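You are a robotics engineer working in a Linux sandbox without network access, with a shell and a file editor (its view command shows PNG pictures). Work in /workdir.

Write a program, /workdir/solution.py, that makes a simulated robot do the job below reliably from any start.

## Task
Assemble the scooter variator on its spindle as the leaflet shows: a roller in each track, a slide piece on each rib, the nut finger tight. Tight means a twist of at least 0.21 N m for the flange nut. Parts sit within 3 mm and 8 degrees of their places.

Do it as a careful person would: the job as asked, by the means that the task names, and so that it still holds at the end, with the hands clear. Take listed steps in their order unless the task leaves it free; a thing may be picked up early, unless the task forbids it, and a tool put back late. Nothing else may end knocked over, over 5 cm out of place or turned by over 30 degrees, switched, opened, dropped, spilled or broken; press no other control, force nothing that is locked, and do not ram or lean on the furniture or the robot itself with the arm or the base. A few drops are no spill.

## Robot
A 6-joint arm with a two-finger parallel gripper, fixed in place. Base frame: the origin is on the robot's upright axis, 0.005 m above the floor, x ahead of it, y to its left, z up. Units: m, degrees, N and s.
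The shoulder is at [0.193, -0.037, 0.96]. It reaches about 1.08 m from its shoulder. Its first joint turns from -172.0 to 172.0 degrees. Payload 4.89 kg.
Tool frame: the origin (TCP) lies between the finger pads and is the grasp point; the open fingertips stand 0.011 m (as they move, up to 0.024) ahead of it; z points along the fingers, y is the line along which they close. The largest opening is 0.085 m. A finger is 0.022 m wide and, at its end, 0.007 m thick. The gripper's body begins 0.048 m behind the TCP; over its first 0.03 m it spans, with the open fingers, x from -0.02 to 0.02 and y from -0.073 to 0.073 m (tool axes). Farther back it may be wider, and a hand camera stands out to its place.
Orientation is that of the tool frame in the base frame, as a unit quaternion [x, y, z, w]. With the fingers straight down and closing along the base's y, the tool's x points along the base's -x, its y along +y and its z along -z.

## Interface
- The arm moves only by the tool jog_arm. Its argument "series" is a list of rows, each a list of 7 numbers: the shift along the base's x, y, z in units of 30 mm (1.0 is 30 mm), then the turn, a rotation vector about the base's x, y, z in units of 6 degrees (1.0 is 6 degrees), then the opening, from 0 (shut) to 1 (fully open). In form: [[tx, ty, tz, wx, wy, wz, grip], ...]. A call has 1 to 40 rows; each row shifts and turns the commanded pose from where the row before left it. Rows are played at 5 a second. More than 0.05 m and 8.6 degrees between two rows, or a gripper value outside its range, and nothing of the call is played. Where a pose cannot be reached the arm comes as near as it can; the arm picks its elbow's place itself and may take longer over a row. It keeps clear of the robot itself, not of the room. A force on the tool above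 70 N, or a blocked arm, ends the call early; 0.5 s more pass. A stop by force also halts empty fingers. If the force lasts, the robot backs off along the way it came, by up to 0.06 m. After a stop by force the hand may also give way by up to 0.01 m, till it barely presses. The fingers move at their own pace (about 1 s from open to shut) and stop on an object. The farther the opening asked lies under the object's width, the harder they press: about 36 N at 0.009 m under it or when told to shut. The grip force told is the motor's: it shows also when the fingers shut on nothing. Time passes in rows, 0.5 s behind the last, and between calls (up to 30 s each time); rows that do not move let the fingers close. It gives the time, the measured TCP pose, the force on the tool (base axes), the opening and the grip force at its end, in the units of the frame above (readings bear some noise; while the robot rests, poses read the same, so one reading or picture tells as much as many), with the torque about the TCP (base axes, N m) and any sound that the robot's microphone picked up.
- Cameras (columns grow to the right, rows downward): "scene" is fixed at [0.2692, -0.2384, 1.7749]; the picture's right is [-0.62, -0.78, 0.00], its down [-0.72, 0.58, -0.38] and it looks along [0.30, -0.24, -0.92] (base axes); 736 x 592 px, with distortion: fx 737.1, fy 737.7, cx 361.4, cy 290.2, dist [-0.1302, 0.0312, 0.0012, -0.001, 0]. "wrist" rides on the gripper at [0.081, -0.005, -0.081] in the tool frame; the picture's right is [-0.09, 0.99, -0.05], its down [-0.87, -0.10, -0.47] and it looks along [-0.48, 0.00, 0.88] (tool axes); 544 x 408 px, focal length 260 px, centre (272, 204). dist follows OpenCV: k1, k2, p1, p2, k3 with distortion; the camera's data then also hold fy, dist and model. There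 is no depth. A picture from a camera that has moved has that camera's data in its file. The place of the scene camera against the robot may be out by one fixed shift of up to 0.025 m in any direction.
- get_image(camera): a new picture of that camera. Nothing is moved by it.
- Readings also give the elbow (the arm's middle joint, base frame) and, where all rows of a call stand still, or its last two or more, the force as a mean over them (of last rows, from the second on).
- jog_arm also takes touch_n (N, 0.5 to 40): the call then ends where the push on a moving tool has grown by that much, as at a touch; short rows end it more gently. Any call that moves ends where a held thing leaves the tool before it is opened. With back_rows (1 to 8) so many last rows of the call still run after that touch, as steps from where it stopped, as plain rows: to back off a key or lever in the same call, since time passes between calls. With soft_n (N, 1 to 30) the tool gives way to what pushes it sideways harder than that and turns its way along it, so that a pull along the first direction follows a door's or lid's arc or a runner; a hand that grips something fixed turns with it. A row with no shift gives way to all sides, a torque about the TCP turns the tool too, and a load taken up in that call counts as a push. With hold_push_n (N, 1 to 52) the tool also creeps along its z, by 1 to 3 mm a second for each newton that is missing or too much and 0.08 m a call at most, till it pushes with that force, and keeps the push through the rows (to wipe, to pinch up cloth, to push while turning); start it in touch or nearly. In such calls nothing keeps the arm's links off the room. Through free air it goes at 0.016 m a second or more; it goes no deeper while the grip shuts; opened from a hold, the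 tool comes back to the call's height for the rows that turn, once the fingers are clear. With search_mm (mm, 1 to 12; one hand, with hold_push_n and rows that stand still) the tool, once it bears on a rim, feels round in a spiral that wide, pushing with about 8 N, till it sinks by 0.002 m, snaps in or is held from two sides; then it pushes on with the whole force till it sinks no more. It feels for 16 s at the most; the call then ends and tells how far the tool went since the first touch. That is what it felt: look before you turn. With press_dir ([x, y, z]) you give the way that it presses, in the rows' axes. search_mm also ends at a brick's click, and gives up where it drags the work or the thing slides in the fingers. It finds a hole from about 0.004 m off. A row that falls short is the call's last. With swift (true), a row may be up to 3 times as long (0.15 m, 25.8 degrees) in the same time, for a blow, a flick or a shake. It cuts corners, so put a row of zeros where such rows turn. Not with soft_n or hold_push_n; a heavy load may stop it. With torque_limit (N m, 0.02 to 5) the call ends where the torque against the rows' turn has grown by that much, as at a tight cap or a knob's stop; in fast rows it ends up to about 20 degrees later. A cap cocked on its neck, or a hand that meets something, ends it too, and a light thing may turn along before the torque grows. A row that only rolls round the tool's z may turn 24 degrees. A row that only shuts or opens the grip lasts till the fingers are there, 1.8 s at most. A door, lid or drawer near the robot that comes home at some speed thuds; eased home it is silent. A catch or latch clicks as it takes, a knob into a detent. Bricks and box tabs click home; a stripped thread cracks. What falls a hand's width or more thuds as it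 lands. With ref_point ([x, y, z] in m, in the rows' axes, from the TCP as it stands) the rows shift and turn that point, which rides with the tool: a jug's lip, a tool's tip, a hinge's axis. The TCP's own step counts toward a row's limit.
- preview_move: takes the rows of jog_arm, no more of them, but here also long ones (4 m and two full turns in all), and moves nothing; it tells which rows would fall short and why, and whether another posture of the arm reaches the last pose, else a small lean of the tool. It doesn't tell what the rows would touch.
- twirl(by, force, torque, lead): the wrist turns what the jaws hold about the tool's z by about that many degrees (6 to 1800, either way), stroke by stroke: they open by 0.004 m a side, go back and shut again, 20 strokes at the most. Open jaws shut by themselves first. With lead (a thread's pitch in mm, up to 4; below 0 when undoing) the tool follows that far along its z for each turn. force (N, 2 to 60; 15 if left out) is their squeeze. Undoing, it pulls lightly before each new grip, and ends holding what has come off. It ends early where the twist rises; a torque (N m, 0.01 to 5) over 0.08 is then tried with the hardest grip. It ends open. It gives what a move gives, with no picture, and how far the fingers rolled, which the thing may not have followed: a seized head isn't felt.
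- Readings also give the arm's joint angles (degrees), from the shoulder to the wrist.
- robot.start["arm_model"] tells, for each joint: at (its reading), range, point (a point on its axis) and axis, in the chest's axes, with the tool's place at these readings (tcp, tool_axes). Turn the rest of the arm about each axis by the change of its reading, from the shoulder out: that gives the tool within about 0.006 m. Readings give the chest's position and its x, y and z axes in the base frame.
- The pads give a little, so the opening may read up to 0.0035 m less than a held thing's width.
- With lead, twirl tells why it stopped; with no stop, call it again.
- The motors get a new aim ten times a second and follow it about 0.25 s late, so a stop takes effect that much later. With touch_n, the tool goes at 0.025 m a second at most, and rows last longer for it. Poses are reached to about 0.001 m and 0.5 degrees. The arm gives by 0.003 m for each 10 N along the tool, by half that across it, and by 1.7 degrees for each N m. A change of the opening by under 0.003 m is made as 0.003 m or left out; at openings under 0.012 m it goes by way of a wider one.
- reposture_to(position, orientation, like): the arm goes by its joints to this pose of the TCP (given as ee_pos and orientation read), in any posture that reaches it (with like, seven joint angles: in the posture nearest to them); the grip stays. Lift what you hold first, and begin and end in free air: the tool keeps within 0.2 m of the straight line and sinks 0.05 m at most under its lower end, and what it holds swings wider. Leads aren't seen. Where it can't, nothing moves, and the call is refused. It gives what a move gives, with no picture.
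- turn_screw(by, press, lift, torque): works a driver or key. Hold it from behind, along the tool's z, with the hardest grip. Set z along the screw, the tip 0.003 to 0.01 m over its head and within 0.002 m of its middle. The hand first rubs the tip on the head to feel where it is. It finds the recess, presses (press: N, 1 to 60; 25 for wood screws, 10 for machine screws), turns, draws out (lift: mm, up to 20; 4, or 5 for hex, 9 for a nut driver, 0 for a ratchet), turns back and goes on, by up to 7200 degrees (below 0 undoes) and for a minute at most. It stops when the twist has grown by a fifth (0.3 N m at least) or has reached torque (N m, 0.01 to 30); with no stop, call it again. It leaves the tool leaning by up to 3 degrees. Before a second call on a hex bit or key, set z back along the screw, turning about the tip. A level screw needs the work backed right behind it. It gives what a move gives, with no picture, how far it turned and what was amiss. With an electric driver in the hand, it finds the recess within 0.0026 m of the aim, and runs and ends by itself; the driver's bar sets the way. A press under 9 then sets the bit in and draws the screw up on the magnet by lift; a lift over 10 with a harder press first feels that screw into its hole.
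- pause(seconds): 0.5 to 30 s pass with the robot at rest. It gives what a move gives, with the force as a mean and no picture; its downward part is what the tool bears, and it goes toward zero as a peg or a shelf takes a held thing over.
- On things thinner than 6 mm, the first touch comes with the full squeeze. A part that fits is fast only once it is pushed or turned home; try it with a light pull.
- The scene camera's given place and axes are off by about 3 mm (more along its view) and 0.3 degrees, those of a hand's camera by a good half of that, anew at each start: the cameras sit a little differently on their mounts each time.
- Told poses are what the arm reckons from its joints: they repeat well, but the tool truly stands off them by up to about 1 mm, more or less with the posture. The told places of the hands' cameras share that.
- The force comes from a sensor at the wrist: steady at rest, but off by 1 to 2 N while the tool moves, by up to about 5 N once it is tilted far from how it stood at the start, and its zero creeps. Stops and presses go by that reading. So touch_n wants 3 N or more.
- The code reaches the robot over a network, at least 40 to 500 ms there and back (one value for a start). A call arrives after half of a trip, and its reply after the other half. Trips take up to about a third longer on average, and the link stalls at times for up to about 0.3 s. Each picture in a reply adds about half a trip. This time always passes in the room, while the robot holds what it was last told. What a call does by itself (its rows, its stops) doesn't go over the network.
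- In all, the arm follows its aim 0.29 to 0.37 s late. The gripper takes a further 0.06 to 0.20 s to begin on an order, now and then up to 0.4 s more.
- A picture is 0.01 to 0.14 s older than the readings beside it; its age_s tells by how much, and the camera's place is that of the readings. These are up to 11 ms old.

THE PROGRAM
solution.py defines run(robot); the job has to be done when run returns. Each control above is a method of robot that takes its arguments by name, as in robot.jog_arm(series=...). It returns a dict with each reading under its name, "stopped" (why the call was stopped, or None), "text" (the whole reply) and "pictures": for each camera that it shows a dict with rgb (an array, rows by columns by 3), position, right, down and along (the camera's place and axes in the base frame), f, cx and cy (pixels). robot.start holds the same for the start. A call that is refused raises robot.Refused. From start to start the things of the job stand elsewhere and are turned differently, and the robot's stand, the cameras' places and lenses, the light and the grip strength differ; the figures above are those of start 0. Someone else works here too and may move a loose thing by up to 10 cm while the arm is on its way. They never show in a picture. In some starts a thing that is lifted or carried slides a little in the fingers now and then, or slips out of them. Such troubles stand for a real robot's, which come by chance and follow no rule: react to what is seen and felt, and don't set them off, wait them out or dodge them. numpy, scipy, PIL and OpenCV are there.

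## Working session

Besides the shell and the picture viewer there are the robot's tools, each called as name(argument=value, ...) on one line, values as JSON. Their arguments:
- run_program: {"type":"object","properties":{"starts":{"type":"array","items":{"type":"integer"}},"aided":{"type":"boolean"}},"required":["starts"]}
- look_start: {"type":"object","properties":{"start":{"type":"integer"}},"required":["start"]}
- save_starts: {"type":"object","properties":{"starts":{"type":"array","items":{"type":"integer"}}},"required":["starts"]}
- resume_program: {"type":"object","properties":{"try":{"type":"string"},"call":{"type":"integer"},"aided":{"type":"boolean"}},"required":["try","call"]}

Start 0 reads:
clock: 0.0
ee_pos: [0.0696, -0.469, 1.0989]
orientation: [0.0, 1.0, 0.0, 0.0]
ft_force: [0.0, 0.0, 0.0]
wrist_torque: [0.0, 0.0, 0.0]
opening: 0.0851
grasp_force: 0.1
joint angles: [-105.4, -5.4, 0.0, 101.5, 96.1, 90.0, -105.4]
elbow: [0.0771, 0.037, 1.383]
chest position: [-0.0002, 0.0, 0.9598]
chest axes: [[1.0, 0.0, 0.0], [0.0, 1.0, 0.0], [0.0, 0.0, 1.0]]
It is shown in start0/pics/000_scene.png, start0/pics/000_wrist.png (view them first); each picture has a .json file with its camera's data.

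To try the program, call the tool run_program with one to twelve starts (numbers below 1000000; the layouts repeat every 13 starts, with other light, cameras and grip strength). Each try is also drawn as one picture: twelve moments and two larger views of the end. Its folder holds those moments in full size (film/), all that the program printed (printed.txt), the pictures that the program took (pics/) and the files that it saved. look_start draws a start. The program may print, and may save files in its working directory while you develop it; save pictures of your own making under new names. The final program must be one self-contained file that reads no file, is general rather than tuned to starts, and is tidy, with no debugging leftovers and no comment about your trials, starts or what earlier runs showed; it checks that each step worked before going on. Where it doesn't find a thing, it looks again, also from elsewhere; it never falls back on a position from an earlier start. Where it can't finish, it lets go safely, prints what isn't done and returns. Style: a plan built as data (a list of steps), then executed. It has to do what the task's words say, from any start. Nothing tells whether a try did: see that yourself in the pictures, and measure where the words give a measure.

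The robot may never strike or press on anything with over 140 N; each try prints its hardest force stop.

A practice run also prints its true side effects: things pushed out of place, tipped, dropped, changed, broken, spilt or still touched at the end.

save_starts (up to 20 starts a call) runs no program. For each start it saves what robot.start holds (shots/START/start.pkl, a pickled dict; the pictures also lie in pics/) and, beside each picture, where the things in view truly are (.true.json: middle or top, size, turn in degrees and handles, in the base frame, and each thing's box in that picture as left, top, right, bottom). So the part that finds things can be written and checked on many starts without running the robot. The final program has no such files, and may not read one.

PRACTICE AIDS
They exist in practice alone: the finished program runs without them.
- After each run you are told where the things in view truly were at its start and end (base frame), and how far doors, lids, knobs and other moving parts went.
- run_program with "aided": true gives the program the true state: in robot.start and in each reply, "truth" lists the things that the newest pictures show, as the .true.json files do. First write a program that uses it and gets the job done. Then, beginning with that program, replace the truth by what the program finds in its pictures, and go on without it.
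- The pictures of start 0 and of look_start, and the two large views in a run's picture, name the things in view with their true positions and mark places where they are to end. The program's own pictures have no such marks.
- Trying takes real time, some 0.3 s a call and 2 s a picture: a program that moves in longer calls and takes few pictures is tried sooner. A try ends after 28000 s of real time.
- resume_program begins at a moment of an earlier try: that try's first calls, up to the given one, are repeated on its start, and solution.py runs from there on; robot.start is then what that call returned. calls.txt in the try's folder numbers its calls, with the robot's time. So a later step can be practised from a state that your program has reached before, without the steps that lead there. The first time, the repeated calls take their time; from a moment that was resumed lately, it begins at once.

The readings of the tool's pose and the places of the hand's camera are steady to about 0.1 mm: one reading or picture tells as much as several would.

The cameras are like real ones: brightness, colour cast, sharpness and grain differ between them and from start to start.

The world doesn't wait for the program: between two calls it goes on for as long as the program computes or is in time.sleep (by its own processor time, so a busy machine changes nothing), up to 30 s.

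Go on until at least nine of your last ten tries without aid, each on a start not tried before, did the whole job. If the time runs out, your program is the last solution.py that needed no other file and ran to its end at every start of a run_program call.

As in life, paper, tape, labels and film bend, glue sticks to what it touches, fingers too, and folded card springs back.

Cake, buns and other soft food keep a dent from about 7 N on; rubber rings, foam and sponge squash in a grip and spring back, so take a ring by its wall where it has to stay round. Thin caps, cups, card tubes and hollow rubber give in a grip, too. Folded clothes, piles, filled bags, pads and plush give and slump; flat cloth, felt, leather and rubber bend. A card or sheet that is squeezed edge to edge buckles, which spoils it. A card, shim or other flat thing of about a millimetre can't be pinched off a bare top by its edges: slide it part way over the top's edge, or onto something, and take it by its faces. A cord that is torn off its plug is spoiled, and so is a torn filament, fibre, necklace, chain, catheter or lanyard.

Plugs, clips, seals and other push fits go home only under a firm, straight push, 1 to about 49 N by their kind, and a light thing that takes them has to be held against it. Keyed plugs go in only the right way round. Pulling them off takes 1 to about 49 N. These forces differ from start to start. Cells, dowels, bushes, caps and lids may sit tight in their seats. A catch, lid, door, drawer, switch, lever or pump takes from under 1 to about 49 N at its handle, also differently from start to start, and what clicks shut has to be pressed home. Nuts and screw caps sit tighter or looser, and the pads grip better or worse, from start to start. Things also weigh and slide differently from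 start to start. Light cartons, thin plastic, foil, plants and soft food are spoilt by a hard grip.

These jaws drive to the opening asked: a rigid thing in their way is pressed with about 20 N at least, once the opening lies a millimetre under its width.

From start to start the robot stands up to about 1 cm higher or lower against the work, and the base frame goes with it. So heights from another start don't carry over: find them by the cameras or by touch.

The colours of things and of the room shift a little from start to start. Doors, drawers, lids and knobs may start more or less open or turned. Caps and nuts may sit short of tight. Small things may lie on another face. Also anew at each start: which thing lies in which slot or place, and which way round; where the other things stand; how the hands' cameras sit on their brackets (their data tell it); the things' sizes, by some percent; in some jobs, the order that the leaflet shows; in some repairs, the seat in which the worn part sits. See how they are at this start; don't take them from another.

```bash
cd /workdir; ls -laR . | head -50; cat start0/pics/*.json; nproc; free -g; python3 -c "import cv2, scipy, numpy; print(cv2.__version__, scipy.__version__, numpy.__version__)"
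```

```text
.:
total 16
drwxr-xr-x  4 agent agent 4096 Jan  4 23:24 .
drwxr-xr-x 22 root  root  4096 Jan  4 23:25 ..
drwxr-xr-x  2 agent agent 4096 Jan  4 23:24 pics
drwxr-xr-x  3 agent agent 4096 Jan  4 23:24 start0

./pics:
total 8
drwxr-xr-x 2 agent agent 4096 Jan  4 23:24 .
drwxr-xr-x 4 agent agent 4096 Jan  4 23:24 ..

./start0:
total 12
drwxr-xr-x 3 agent agent 4096 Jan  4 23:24 .
drwxr-xr-x 4 agent agent 4096 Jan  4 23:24 ..
drwxr-xr-x 2 agent agent 4096 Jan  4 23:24 pics

./start0/pics:
total 852
drwxr-xr-x 2 agent agent   4096 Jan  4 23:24 .
drwxr-xr-x 3 agent agent   4096 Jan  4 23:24 ..
-rw-r--r-- 1 agent agent    277 Jan  1  1970 000_scene.json
-rw-r--r-- 1 agent agent 539093 Jan  1  1970 000_scene.png
-rw-r--r-- 1 agent agent    198 Jan  1  1970 000_wrist.json
-rw-r--r-- 1 agent agent 311333 Jan  1  1970 000_wrist.png
{"position": [0.2692, -0.2384, 1.7749], "right": [-0.6236, -0.7817, 0.0], "down": [-0.7218, 0.5758, -0.3839], "along": [0.3001, -0.2394, -0.9234], "f": 737.1, "cx": 361.4, "cy": 290.2, "fy": 737.7, "dist": [-0.1302, 0.0312, 0.0012, -0.001, 0], "model": "radial", "age_s": 0.04}{"position": [-0.0102, -0.473, 1.1801], "right": [0.0911, 0.9947, 0.0472], "down": [0.8752, -0.1027, 0.4727], "along": [0.4751, -0.0018, -0.88], "f": 260.5, "cx": 272.0, "cy": 204.0, "age_s": 0.037}2
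               total        used        free      shared  buff/cache   available
Mem:               3           0           3           0           0           3
Swap:              0           0           0
4.12.0 1.16.1 2.3.5
```

View /workdir/start0/pics/000_scene.png

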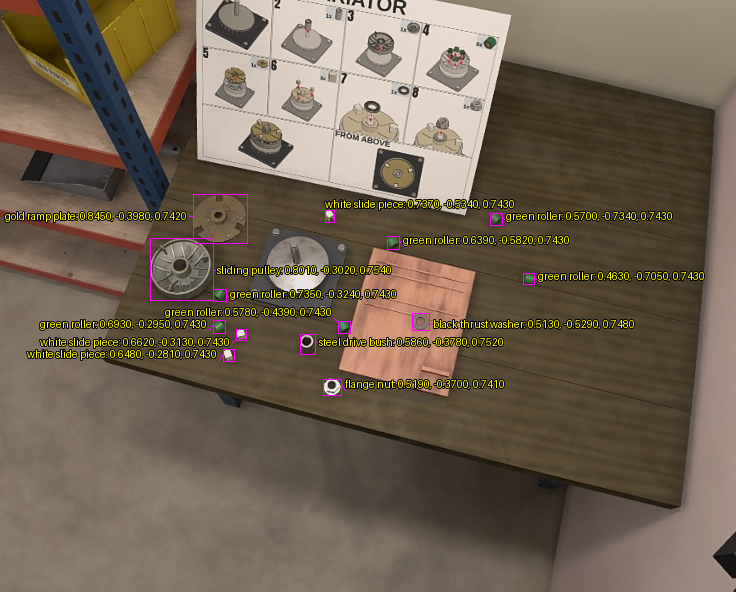

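View /workdir/start0/pics/000_wrist.png

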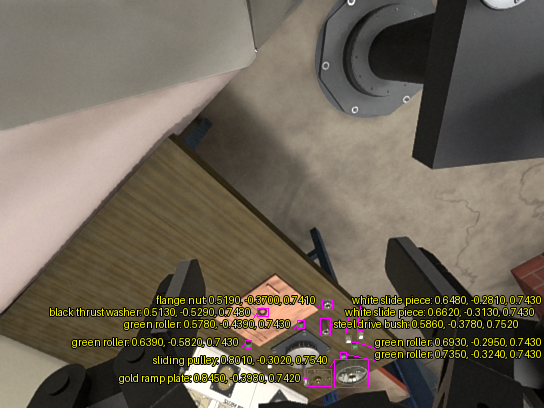

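save_starts(starts=[0,1,2,3,4,5,6,7,8,9,10,11,12,13,14,15,16,17,18,19])

```text
shots/0: start.pkl, pics/000_scene.true.json, pics/000_wrist.true.json
shots/1: start.pkl, pics/000_scene.true.json, pics/000_wrist.true.json
shots/2: start.pkl, pics/000_scene.true.json, pics/000_wrist.true.json
shots/3: start.pkl, pics/000_scene.true.json, pics/000_wrist.true.json
shots/4: start.pkl, pics/000_scene.true.json, pics/000_wrist.true.json
shots/5: start.pkl, pics/000_scene.true.json, pics/000_wrist.true.json
shots/6: start.pkl, pics/000_scene.true.json, pics/000_wrist.true.json
shots/7: start.pkl, pics/000_scene.true.json, pics/000_wrist.true.json
shots/8: start.pkl, pics/000_scene.true.json, pics/000_wrist.true.json
shots/9: start.pkl, pics/000_scene.true.json, pics/000_wrist.true.json
shots/10: start.pkl, pics/000_scene.true.json, pics/000_wrist.true.json
shots/11: start.pkl, pics/000_scene.true.json, pics/000_wrist.true.json
shots/12: start.pkl, pics/000_scene.true.json, pics/000_wrist.true.json
shots/13: start.pkl, pics/000_scene.true.json, pics/000_wrist.true.json
shots/14: start.pkl, pics/000_scene.true.json, pics/000_wrist.true.json
shots/15: start.pkl, pics/000_scene.true.json, pics/000_wrist.true.json
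shots/16: start.pkl, pics/000_scene.true.json, pics/000_wrist.true.json
shots/17: start.pkl, pics/000_scene.true.json, pics/000_wrist.true.json
shots/18: start.pkl, pics/000_scene.true.json, pics/000_wrist.true.json
shots/19: start.pkl, pics/000_scene.true.json, pics/000_wrist.true.json
```

```bash
cd /workdir; ls -R shots | head -30; cat shots/0/pics/*scene*.true.json; python3 -c "
import pickle
d=pickle.load(open('shots/0/start.pkl','rb'))
for k,v in d.items():
    if k!='pictures': print(k,':',v)
    else:
        for c,p in v.items(): print(c,{a:(b if a!='rgb' else b.shape) for a,b in p.items()})
"; pip list 2>/dev/null; which gcc g++ cc
```

```text
shots:
0
1
10
11
12
13
14
15
16
17
18
19
2
3
4
5
6
7
8
9

shots/0:
pics
start.pkl

shots/0/pics:
000_scene.json
000_scene.png
000_scene.true.json
{"time_s": 0.0, "things": [{"name": "steel drive bush", "centre": [0.586, -0.378, 0.752], "size": [0.019, 0.019, 0.034], "yaw": -45.0, "tilt": 0, "foot_top_z": [0.735, 0.769], "box": [300, 334, 315, 354]}, {"name": "sliding pulley", "centre": [0.801, -0.302, 0.754], "size": [0.092, 0.092, 0.038], "yaw": -142.0, "tilt": 0, "foot_top_z": [0.735, 0.773], "box": [150, 238, 213, 300]}, {"name": "green roller", "centre": [0.57, -0.734, 0.743], "size": [0.015, 0.012, 0.015], "yaw": 92.0, "tilt": 0, "foot_top_z": [0.735, 0.75], "box": [490, 213, 502, 225]}, {"name": "green roller", "centre": [0.578, -0.439, 0.743], "size": [0.015, 0.012, 0.015], "yaw": -99.0, "tilt": 75, "foot_top_z": [0.733, 0.752], "box": [338, 321, 350, 333]}, {"name": "green roller", "centre": [0.639, -0.582, 0.743], "size": [0.015, 0.012, 0.015], "yaw": -100.0, "tilt": 0, "foot_top_z": [0.735, 0.75], "box": [387, 236, 399, 249]}, {"name": "green roller", "centre": [0.735, -0.324, 0.743], "size": [0.015, 0.012, 0.015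], "yaw": 19.0, "tilt": 0, "foot_top_z": [0.735, 0.75], "box": [213, 289, 226, 301]}, {"name": "green roller", "centre": [0.463, -0.705, 0.743], "size": [0.015, 0.012, 0.015], "yaw": 125.0, "tilt": 15, "foot_top_z": [0.733, 0.752], "box": [523, 273, 534, 284]}, {"name": "green roller", "centre": [0.693, -0.295, 0.743], "size": [0.015, 0.012, 0.015], "yaw": -176.0, "tilt": 15, "foot_top_z": [0.733, 0.752], "box": [213, 320, 225, 333]}, {"name": "gold ramp plate", "centre": [0.845, -0.398, 0.742], "size": [0.084, 0.084, 0.013], "yaw": -64.0, "tilt": 0, "foot_top_z": [0.735, 0.749], "box": [193, 194, 247, 243]}, {"name": "white slide piece", "centre": [0.737, -0.534, 0.743], "size": [0.012, 0.01, 0.016], "yaw": 177.0, "tilt": 0, "foot_top_z": [0.735, 0.751], "box": [325, 210, 334, 222]}, {"name": "white slide piece", "centre": [0.662, -0.313, 0.743], "size": [0.012, 0.01, 0.016], "yaw": 65.0, "tilt": 0, "foot_top_z": [0.735, 0.751], "box": [236, 329, 246, 340]}, {"name": "white slide piece", "centre": [0.648, -0.281, 0.743], "size": [0.012, 0.01, 0.016], "yaw": -17.0, "tilt": 0, "foot_top_z": [0.735, 0.751], "box": [223, 349, 234, 361]}, {"name": "black thrust washer", "centre": [0.513, -0.529, 0.748], "size": [0.025, 0.025, 0.003], "yaw": -158.0, "tilt": 9, "foot_top_z": [0.745, 0.752], "box": [412, 313, 429, 330]}, {"name": "flange nut", "centre": [0.519, -0.37, 0.741], "size": [0.024, 0.024, 0.012], "yaw": -50.0, "tilt": 0, "foot_top_z": [0.735, 0.748], "box": [323, 379, 341, 395]}]}stopped : None
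text : clock: 0.0
ee_pos: [0.0696, -0.469, 1.0989]
orientation: [0.0, 1.0, 0.0, 0.0]
ft_force: [0.0, 0.0, 0.0]
wrist_torque: [0.0, 0.0, 0.0]
opening: 0.0851
grasp_force: 0.1
joint angles: [-105.4, -5.4, 0.0, 101.5, 96.1, 90.0, -105.4]
elbow: [0.0771, 0.037, 1.383]
chest position: [-0.0002, 0.0, 0.9598]
chest axes: [[1.0, 0.0, 0.0], [0.0, 1.0, 0.0], [0.0, 0.0, 1.0]]
clock : 0.0
ee_pos : [0.0696, -0.469, 1.0989]
orientation : [0.0, 1.0, 0.0, 0.0]
ft_force : [0.0, 0.0, 0.0]
wrist_torque : [0.0, 0.0, 0.0]
opening : 0.0851
grasp_force : 0.1
joint angles : [-105.4, -5.4, 0.0, 101.5, 96.1, 90.0, -105.4]
elbow : [0.0771, 0.037, 1.383]
chest position : [-0.0002, 0.0, 0.9598]
chest axes : [[1.0, 0.0, 0.0], [0.0, 1.0, 0.0], [0.0, 0.0, 1.0]]
scene {'position': array([ 0.2692, -0.2384,  1.7749]), 'right': array([-0.6236, -0.7817,  0.    ]), 'down': array([-0.7218,  0.5758, -0.3839]), 'along': array([ 0.3001, -0.2394, -0.9234]), 'f': 737.1, 'cx': 361.4, 'cy': 290.2, 'fy': 737.7, 'dist': array([-0.1302,  0.0312,  0.0012, -0.001 ,  0.    ]), 'model': 'radial', 'age_s': 0.04, 'rgb': (592, 736, 3)}
wrist {'position': array([-0.0102, -0.473 ,  1.1801]), 'right': array([0.0911, 0.9947, 0.0472]), 'down': array([ 0.8752, -0.1027,  0.4727]), 'along': array([ 0.4751, -0.0018, -0.88  ]), 'f': 260.5, 'cx': 272.0, 'cy': 204.0, 'age_s': 0.037, 'rgb': (408, 544, 3)}
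arm_model : {'at': [-105.44, -5.39, 0.0, 101.52, 96.11, 89.97, -105.45], 'range': [[-170.0, 170.0], [-95.0, 112.0], [0.0, 0.0], [2.0, 164.0], [-66.0, 273.0], [-170.0, 170.0], [-175.0, 175.0]], 'point': [[0.06, 0.0, 0.0], [0.193, -0.0367, 0.0], [0.193, -0.0367, 0.0], [0.0774, 0.0366, 0.4231], [-0.0264, -0.3391, 0.3812], [0.096, -0.3729, 0.3812], [0.0695, -0.4693, 0.2812]], 'axis': [[0.0, 0.0, 1.0], [0.9639, -0.2662, 0.0], [0.0, 0.0, 0.0], [0.9639, -0.2662, 0.0], [-0.9639, 0.2662, 0.0], [0.2662, 0.9639, 0.0005], [0.0007, 0.0004, -1.0]], 'slides': [False, False, False, False, False, False, False], 'tcp': [0.0696, -0.4692, 0.1391], 'tool_axes': [[-1.0, -0.0002, -0.0007], [-0.0002, 1.0, 0.0004], [0.0007, 0.0004, -1.0]]}which: no gcc in (/usr/local/sbin:/usr/local/bin:/usr/sbin:/usr/bin:/sbin:/bin)
which: no g++ in (/usr/local/sbin:/usr/local/bin:/usr/sbin:/usr/bin:/sbin:/bin)
which: no cc in (/usr/local/sbin:/usr/local/bin:/usr/sbin:/usr/bin:/sbin:/bin)
```

```bash
cd /workdir; mkdir -p dev v; cat > dev/mont.py <<'E'
import sys,cv2,numpy as np
def mont(ims,cols,out,scale=1):
    h=max(i.shape[0] for i in ims); w=max(i.shape[1] for i in ims)
    rows=(len(ims)+cols-1)//cols
    M=np.zeros((rows*h,cols*w,3),np.uint8)
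    for k,i in enumerate(ims):
        if i.ndim==2: i=np.dstack([i]*3)
        M[k//cols*h:k//cols*h+i.shape[0],k%cols*w:k%cols*w+i.shape[1]]=i
    if scale!=1: M=cv2.resize(M,None,fx=scale,fy=scale,interpolation=cv2.INTER_CUBIC if scale>1 else cv2.INTER_AREA)
    cv2.imwrite(out,M)
if __name__=='__main__':
    mont([cv2.imread(f) for f in sys.argv[4:]],int(sys.argv[2]),sys.argv[1],float(sys.argv[3]))
E
python3 dev/mont.py v/a.png 2 1 shots/{1,2,3,4}/pics/000_scene.png
python3 dev/mont.py v/b.png 2 1 shots/{5,6,7,8}/pics/000_scene.png
python3 dev/mont.py v/c.png 2 1 shots/{9,10,11,12}/pics/000_scene.png
python3 dev/mont.py v/d.png 2 1 shots/{0,13,14,15}/pics/000_scene.png
python3 - <<'E'
import pickle,json,numpy as np
for s in range(20):
    d=pickle.load(open(f'shots/{s}/start.pkl','rb'))
    print(s,d['ee_pos'],d['orientation'],d['joint angles'],d['chest position'],d['chest axes'][0],d['pictures']['scene']['position'],d['pictures']['scene']['along'],d['pictures']['scene']['f'],d['pictures']['wrist']['f'],d['pictures']['scene']['rgb'].shape)
    t=json.load(open(f'shots/{s}/pics/000_scene.true.json'))['things']
    print('   ',len(t))
    if s in(1,2,3,13,14):
      for x in t: print('     ',x['name'],x['centre'],x['size'],x['yaw'],x['tilt'],x['foot_top_z'])
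E
```

```text
0 [0.0696, -0.469, 1.0989] [0.0, 1.0, 0.0, 0.0] [-105.4, -5.4, 0.0, 101.5, 96.1, 90.0, -105.4] [-0.0002, 0.0, 0.9598] [1.0, 0.0, 0.0] [ 0.2692 -0.2384  1.7749] [ 0.3001 -0.2394 -0.9234] 737.1 260.5 (592, 736, 3)
    14
1 [0.5504, -0.1053, 1.1134] [0.0, 1.0, 0.001, -0.001] [-27.6, -1.0, 0.0, 95.3, 94.2, 90.0, -27.6] [-0.0001, 0.0001, 0.9601] [1.0, 0.0, 0.0] [0.3824 0.2065 1.7422] [ 0.3002 -0.0872 -0.9499] 739.4 230.2 (592, 736, 3)
    14
      steel drive bush [0.787, -0.077, 0.764] [0.019, 0.019, 0.032] 10.0 0 [0.747, 0.78]
      sliding pulley [0.686, 0.299, 0.766] [0.089, 0.089, 0.037] 136.0 0 [0.747, 0.785]
      green roller [0.869, 0.126, 0.755] [0.015, 0.012, 0.015] 58.0 0 [0.747, 0.762]
      green roller [0.666, 0.2, 0.755] [0.015, 0.012, 0.015] 177.0 71 [0.746, 0.764]
      green roller [0.698, -0.173, 0.755] [0.015, 0.012, 0.015] 112.0 77 [0.746, 0.764]
      green roller [0.568, 0.05, 0.755] [0.015, 0.012, 0.015] -171.0 78 [0.746, 0.764]
      green roller [0.758, -0.112, 0.755] [0.015, 0.012, 0.015] -134.0 77 [0.746, 0.764]
      green roller [0.843, 0.051, 0.755] [0.015, 0.012, 0.015] 169.0 71 [0.746, 0.764]
      gold ramp plate [0.835, 0.359, 0.754] [0.081, 0.081, 0.013] 45.0 0 [0.747, 0.76]
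      white slide piece [0.653, -0.061, 0.765] [0.011, 0.009, 0.016] -161.0 0 [0.757, 0.773]
      white slide piece [0.545, -0.018, 0.755] [0.011, 0.009, 0.016] 156.0 0 [0.747, 0.763]
      white slide piece [0.599, 0.316, 0.755] [0.011, 0.009, 0.016] 56.0 0 [0.747, 0.763]
      black thrust washer [0.695, -0.035, 0.762] [0.024, 0.024, 0.003] -109.0 14 [0.757, 0.766]
      flange nut [0.643, 0.421, 0.753] [0.023, 0.023, 0.012] 150.0 0 [0.747, 0.759]
2 [0.4078, 0.2283, 1.0362] [0.0, 1.0, 0.0, 0.0] [14.5, -11.6, 0.0, 116.1, 104.5, 90.0, 14.5] [-0.0002, -0.0, 0.9601] [1.0, 0.0, 0.0] [0.3038 0.7046 1.2438] [ 0.4685 -0.779  -0.4167] 734.9 246.1 (592, 736, 3)
    14
      steel drive bush [0.663, 0.124, 0.75] [0.02, 0.02, 0.034] 86.0 0 [0.733, 0.767]
      sliding pulley [0.778, 0.23, 0.752] [0.095, 0.095, 0.039] -98.0 0 [0.733, 0.772]
      green roller [0.625, -0.231, 0.741] [0.016, 0.013, 0.016] -143.0 0 [0.733, 0.748]
      green roller [0.642, 0.048, 0.741] [0.016, 0.013, 0.016] -15.0 0 [0.733, 0.748]
      green roller [0.68, -0.232, 0.741] [0.016, 0.013, 0.016] 162.0 0 [0.733, 0.748]
      green roller [0.873, 0.18, 0.742] [0.016, 0.013, 0.016] -7.0 90 [0.736, 0.748]
      green roller [0.771, -0.173, 0.751] [0.016, 0.013, 0.016] -173.0 0 [0.743, 0.758]
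      green roller [0.922, 0.081, 0.741] [0.016, 0.013, 0.016] 170.0 0 [0.733, 0.748]
      gold ramp plate [0.899, 0.18, 0.74] [0.086, 0.086, 0.014] -94.0 0 [0.733, 0.746]
      white slide piece [0.953, 0.17, 0.741] [0.012, 0.01, 0.017] -68.0 0 [0.733, 0.749]
      white slide piece [0.775, 0.096, 0.747] [0.012, 0.01, 0.017] -124.0 0 [0.739, 0.755]
      white slide piece [0.779, -0.095, 0.751] [0.012, 0.01, 0.017] -69.0 0 [0.743, 0.759]
      black thrust washer [0.72, -0.155, 0.746] [0.026, 0.026, 0.003] -93.0 8 [0.742, 0.75]
      flange nut [0.7, 0.259, 0.739] [0.025, 0.025, 0.013] 42.0 0 [0.733, 0.745]
3 [0.4154, 0.1889, 1.0247] [0.0, 1.0, 0.0, 0.0] [8.6, -13.3, 0.0, 119.1, 105.8, 90.0, 8.6] [-0.0001, -0.0001, 0.9601] [1.0, 0.0, 0.0] [0.5517 0.2238 1.7372] [ 0.1386 -0.1637 -0.9767] 638.4 275.4 (592, 736, 3)
    14
      steel drive bush [0.696, 0.168, 0.761] [0.02, 0.02, 0.034] -45.0 0 [0.744, 0.778]
      sliding pulley [0.629, 0.222, 0.764] [0.095, 0.095, 0.039] 151.0 0 [0.744, 0.783]
      green roller [0.719, -0.013, 0.762] [0.016, 0.013, 0.016] 49.0 0 [0.754, 0.77]
      green roller [0.62, -0.136, 0.752] [0.016, 0.013, 0.016] -49.0 0 [0.744, 0.76]
      green roller [0.703, -0.156, 0.752] [0.016, 0.013, 0.016] -19.0 7 [0.743, 0.761]
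      green roller [0.872, -0.157, 0.752] [0.016, 0.013, 0.016] 28.0 7 [0.743, 0.761]
      green roller [0.874, 0.196, 0.752] [0.016, 0.013, 0.016] -44.0 7 [0.743, 0.761]
      green roller [0.686, 0.068, 0.752] [0.016, 0.013, 0.016] 174.0 15 [0.742, 0.761]
      gold ramp plate [0.855, 0.305, 0.751] [0.086, 0.086, 0.014] 137.0 0 [0.744, 0.758]
      white slide piece [0.658, 0.134, 0.752] [0.012, 0.01, 0.017] -35.0 0 [0.744, 0.761]
      white slide piece [0.78, 0.254, 0.752] [0.012, 0.01, 0.017] 41.0 0 [0.744, 0.761]
      white slide piece [0.917, 0.156, 0.752] [0.012, 0.01, 0.017] 104.0 0 [0.744, 0.761]
      black thrust washer [0.714, -0.102, 0.757] [0.026, 0.026, 0.003] -87.0 9 [0.753, 0.761]
      flange nut [0.612, 0.083, 0.75] [0.025, 0.025, 0.013] -162.0 0 [0.744, 0.757]
4 [0.4299, 0.1867, 1.0893] [0.0, 1.0, 0.0, 0.001] [7.9, -13.3, 0.0, 109.5, 96.3, 90.0, 7.9] [0.0001, 0.0, 0.96] [1.0, 0.0, 0.0] [0.5728 0.2785 1.7408] [ 0.1644 -0.0376 -0.9857] 647.8 248.9 (592, 736, 3)
    14
5 [0.5562, 0.0656, 1.0796] [0.0, 1.0, -0.001, 0.0] [-8.0, -0.6, 0.0, 99.9, 99.3, 90.1, -8.0] [0.0001, -0.0002, 0.96] [1.0, 0.0001, 0.0] [0.4811 0.7024 1.4976] [ 0.3477 -0.6158 -0.7071] 727.7 260.4 (592, 736, 3)
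    14
6 [0.3724, 0.3442, 1.1262] [0.001, 1.0, 0.0, 0.0] [31.0, -6.3, 0.0, 98.4, 92.1, 90.0, 31.1] [0.0, 0.0001, 0.96] [1.0, -0.0001, 0.0] [0.6004 0.2414 1.7818] [ 0.1289 -0.0727 -0.989 ] 644.3 263.7 (592, 736, 3)
    14
7 [0.4997, 0.3296, 1.0482] [-0.001, 1.0, 0.0, -0.001] [22.7, 7.0, 0.0, 96.5, 103.5, 90.0, 22.6] [0.0, 0.0, 0.9601] [1.0, 0.0004, 0.0] [0.4259 0.7569 1.4041] [ 0.3312 -0.7168 -0.6136] 737.1 223.6 (592, 736, 3)
    14
8 [0.2204, 0.397, 1.0388] [0.0, 1.0, 0.0, 0.0] [49.8, -9.9, 0.0, 114.3, 104.5, 90.0, 49.8] [0.0, 0.0001, 0.9601] [1.0, 0.0, 0.0] [0.461  0.6473 1.7479] [-0.1944  0.0127 -0.9808] 638.2 257.6 (592, 736, 3)
    14
9 [0.5383, -0.0548, 1.0406] [0.0, 1.0, 0.0, 0.0] [-22.7, -2.2, 0.0, 107.3, 105.1, 90.0, -22.7] [-0.0, 0.0, 0.9599] [1.0, 0.0, 0.0] [ 0.3442 -0.2508  1.7663] [ 0.1883 -0.2235 -0.9563] 704.5 253.9 (592, 736, 3)
    14
10 [0.3938, 0.3047, 1.0781] [0.0, 1.0, 0.0, 0.0] [25.1, -7.5, 0.0, 106.5, 99.0, 90.0, 25.2] [-0.0001, 0.0001, 0.9599] [1.0, 0.0, 0.0] [0.4764 0.0135 1.7418] [ 0.3047 -0.0327 -0.9519] 712.2 243.8 (592, 736, 3)
    14
11 [0.427, 0.22, 1.0803] [0.0, 1.0, 0.0, 0.002] [12.7, -11.2, 0.0, 109.2, 98.2, 90.0, 12.7] [0.0, -0.0, 0.9603] [1.0, 0.0, 0.0] [0.5469 0.0321 1.7824] [ 0.1846  0.0069 -0.9828] 641.0 267.4 (592, 736, 3)
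    14
12 [0.3933, 0.5002, 1.0597] [-0.001, 1.0, 0.0, 0.0] [43.4, 13.6, 0.0, 86.8, 100.5, 90.0, 43.3] [-0.0001, 0.0, 0.96] [1.0, 0.0003, 0.0] [0.4922 0.3262 1.7557] [ 0.2453 -0.0953 -0.9647] 759.5 258.6 (592, 736, 3)
    14
13 [0.5679, -0.122, 1.1164] [0.0, 1.0, 0.0, 0.001] [-28.4, 1.8, 0.0, 92.1, 94.0, 90.0, -28.4] [0.0, -0.0, 0.96] [1.0, 0.0003, 0.0] [ 0.5109 -0.2721  1.7299] [ 0.0737 -0.1929 -0.9784] 700.1 248.2 (592, 736, 3)
    14
      steel drive bush [0.586, -0.378, 0.752] [0.019, 0.019, 0.034] -45.0 0 [0.735, 0.769]
      sliding pulley [0.801, -0.302, 0.754] [0.092, 0.092, 0.038] -142.0 0 [0.735, 0.773]
      green roller [0.571, -0.734, 0.743] [0.015, 0.012, 0.015] 92.0 0 [0.735, 0.75]
      green roller [0.575, -0.434, 0.743] [0.015, 0.012, 0.015] 91.0 120 [0.732, 0.753]
      green roller [0.639, -0.581, 0.743] [0.015, 0.012, 0.015] -100.0 0 [0.735, 0.75]
      green roller [0.735, -0.324, 0.743] [0.015, 0.012, 0.015] 19.0 0 [0.735, 0.75]
      green roller [0.464, -0.704, 0.743] [0.015, 0.012, 0.015] 125.0 15 [0.733, 0.752]
      green roller [0.693, -0.295, 0.743] [0.015, 0.012, 0.015] -176.0 15 [0.733, 0.752]
      gold ramp plate [0.845, -0.398, 0.742] [0.084, 0.084, 0.013] -64.0 0 [0.735, 0.749]
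      white slide piece [0.737, -0.534, 0.743] [0.012, 0.01, 0.016] 177.0 0 [0.735, 0.751]
      white slide piece [0.662, -0.313, 0.743] [0.012, 0.01, 0.016] 65.0 0 [0.735, 0.751]
      white slide piece [0.648, -0.28, 0.743] [0.012, 0.01, 0.016] -17.0 0 [0.735, 0.751]
      black thrust washer [0.513, -0.529, 0.748] [0.025, 0.025, 0.003] -158.0 9 [0.745, 0.752]
      flange nut [0.519, -0.37, 0.741] [0.024, 0.024, 0.012] -50.0 0 [0.735, 0.748]
14 [0.4531, -0.2512, 1.0373] [0.0, 1.0, 0.0, -0.001] [-49.2, -4.1, 0.0, 109.6, 105.4, 90.0, -49.2] [0.0001, -0.0001, 0.9601] [1.0, 0.0, 0.0] [0.4354 0.24   1.7909] [ 0.2384 -0.1146 -0.9644] 727.3 269.0 (592, 736, 3)
    14
      steel drive bush [0.787, -0.077, 0.764] [0.019, 0.019, 0.032] 10.0 0 [0.747, 0.78]
      sliding pulley [0.686, 0.299, 0.766] [0.089, 0.089, 0.037] 136.0 0 [0.747, 0.785]
      green roller [0.869, 0.126, 0.755] [0.015, 0.012, 0.015] 58.0 0 [0.747, 0.762]
      green roller [0.666, 0.2, 0.755] [0.015, 0.012, 0.015] 177.0 71 [0.745, 0.764]
      green roller [0.697, -0.173, 0.755] [0.015, 0.012, 0.015] 112.0 76 [0.746, 0.764]
      green roller [0.568, 0.05, 0.755] [0.015, 0.012, 0.015] -171.0 78 [0.746, 0.764]
      green roller [0.755, -0.115, 0.755] [0.015, 0.012, 0.015] -134.0 52 [0.745, 0.765]
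      green roller [0.843, 0.051, 0.755] [0.015, 0.012, 0.015] 169.0 73 [0.746, 0.764]
      gold ramp plate [0.835, 0.359, 0.754] [0.081, 0.081, 0.013] 45.0 0 [0.747, 0.76]
      white slide piece [0.653, -0.061, 0.765] [0.011, 0.009, 0.016] -161.0 0 [0.757, 0.773]
      white slide piece [0.545, -0.018, 0.755] [0.011, 0.009, 0.016] 156.0 0 [0.747, 0.763]
      white slide piece [0.599, 0.316, 0.755] [0.011, 0.009, 0.016] 56.0 0 [0.747, 0.763]
      black thrust washer [0.695, -0.035, 0.762] [0.024, 0.024, 0.003] -109.0 14 [0.757, 0.766]
      flange nut [0.643, 0.421, 0.753] [0.023, 0.023, 0.012] 150.0 0 [0.747, 0.759]
15 [0.5791, 0.2122, 1.1084] [0.0, 1.0, 0.0, 0.0] [8.4, 7.3, 0.0, 87.3, 94.6, 90.0, 8.4] [-0.0001, -0.0001, 0.9601] [1.0, 0.0, 0.0] [0.5894 0.2101 1.7271] [ 0.2105 -0.2008 -0.9567] 767.1 234.1 (592, 736, 3)
    14
16 [0.4538, -0.078, 1.0316] [0.0, 1.0, 0.0, 0.0] [-30.7, -13.7, 0.0, 118.4, 104.6, 90.0, -30.7] [0.0001, 0.0002, 0.96] [1.0, 0.0, 0.0] [0.4123 0.0279 1.7024] [ 0.3604  0.0604 -0.9308] 647.0 220.0 (592, 736, 3)
    14
17 [0.4628, 0.2188, 1.076] [0.0, 1.0, 0.0, 0.001] [11.5, -6.6, 0.0, 106.0, 99.5, 90.0, 11.5] [0.0, 0.0001, 0.9601] [1.0, 0.0, 0.0] [0.5116 0.4024 1.7127] [ 0.2287 -0.2278 -0.9465] 725.6 223.0 (592, 736, 3)
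    14
18 [0.557, 0.0641, 1.0215] [0.0, 1.0, 0.0, 0.0] [-8.2, 1.3, 0.0, 106.7, 108.0, 90.0, -8.2] [0.0, 0.0001, 0.9599] [1.0, 0.0001, 0.0] [0.3227 0.5861 1.4886] [ 0.5442 -0.4813 -0.6872] 751.9 271.1 (592, 736, 3)
    14
19 [0.4246, -0.2122, 1.0653] [-0.001, 1.0, 0.001, 0.002] [-48.8, -11.7, 0.0, 111.9, 100.2, 89.8, -48.9] [-0.0, -0.0, 0.9601] [1.0, 0.0, 0.0] [ 0.5395 -0.1087  1.7782] [ 0.1822  0.3107 -0.9329] 689.5 221.8 (592, 736, 3)
    14
```

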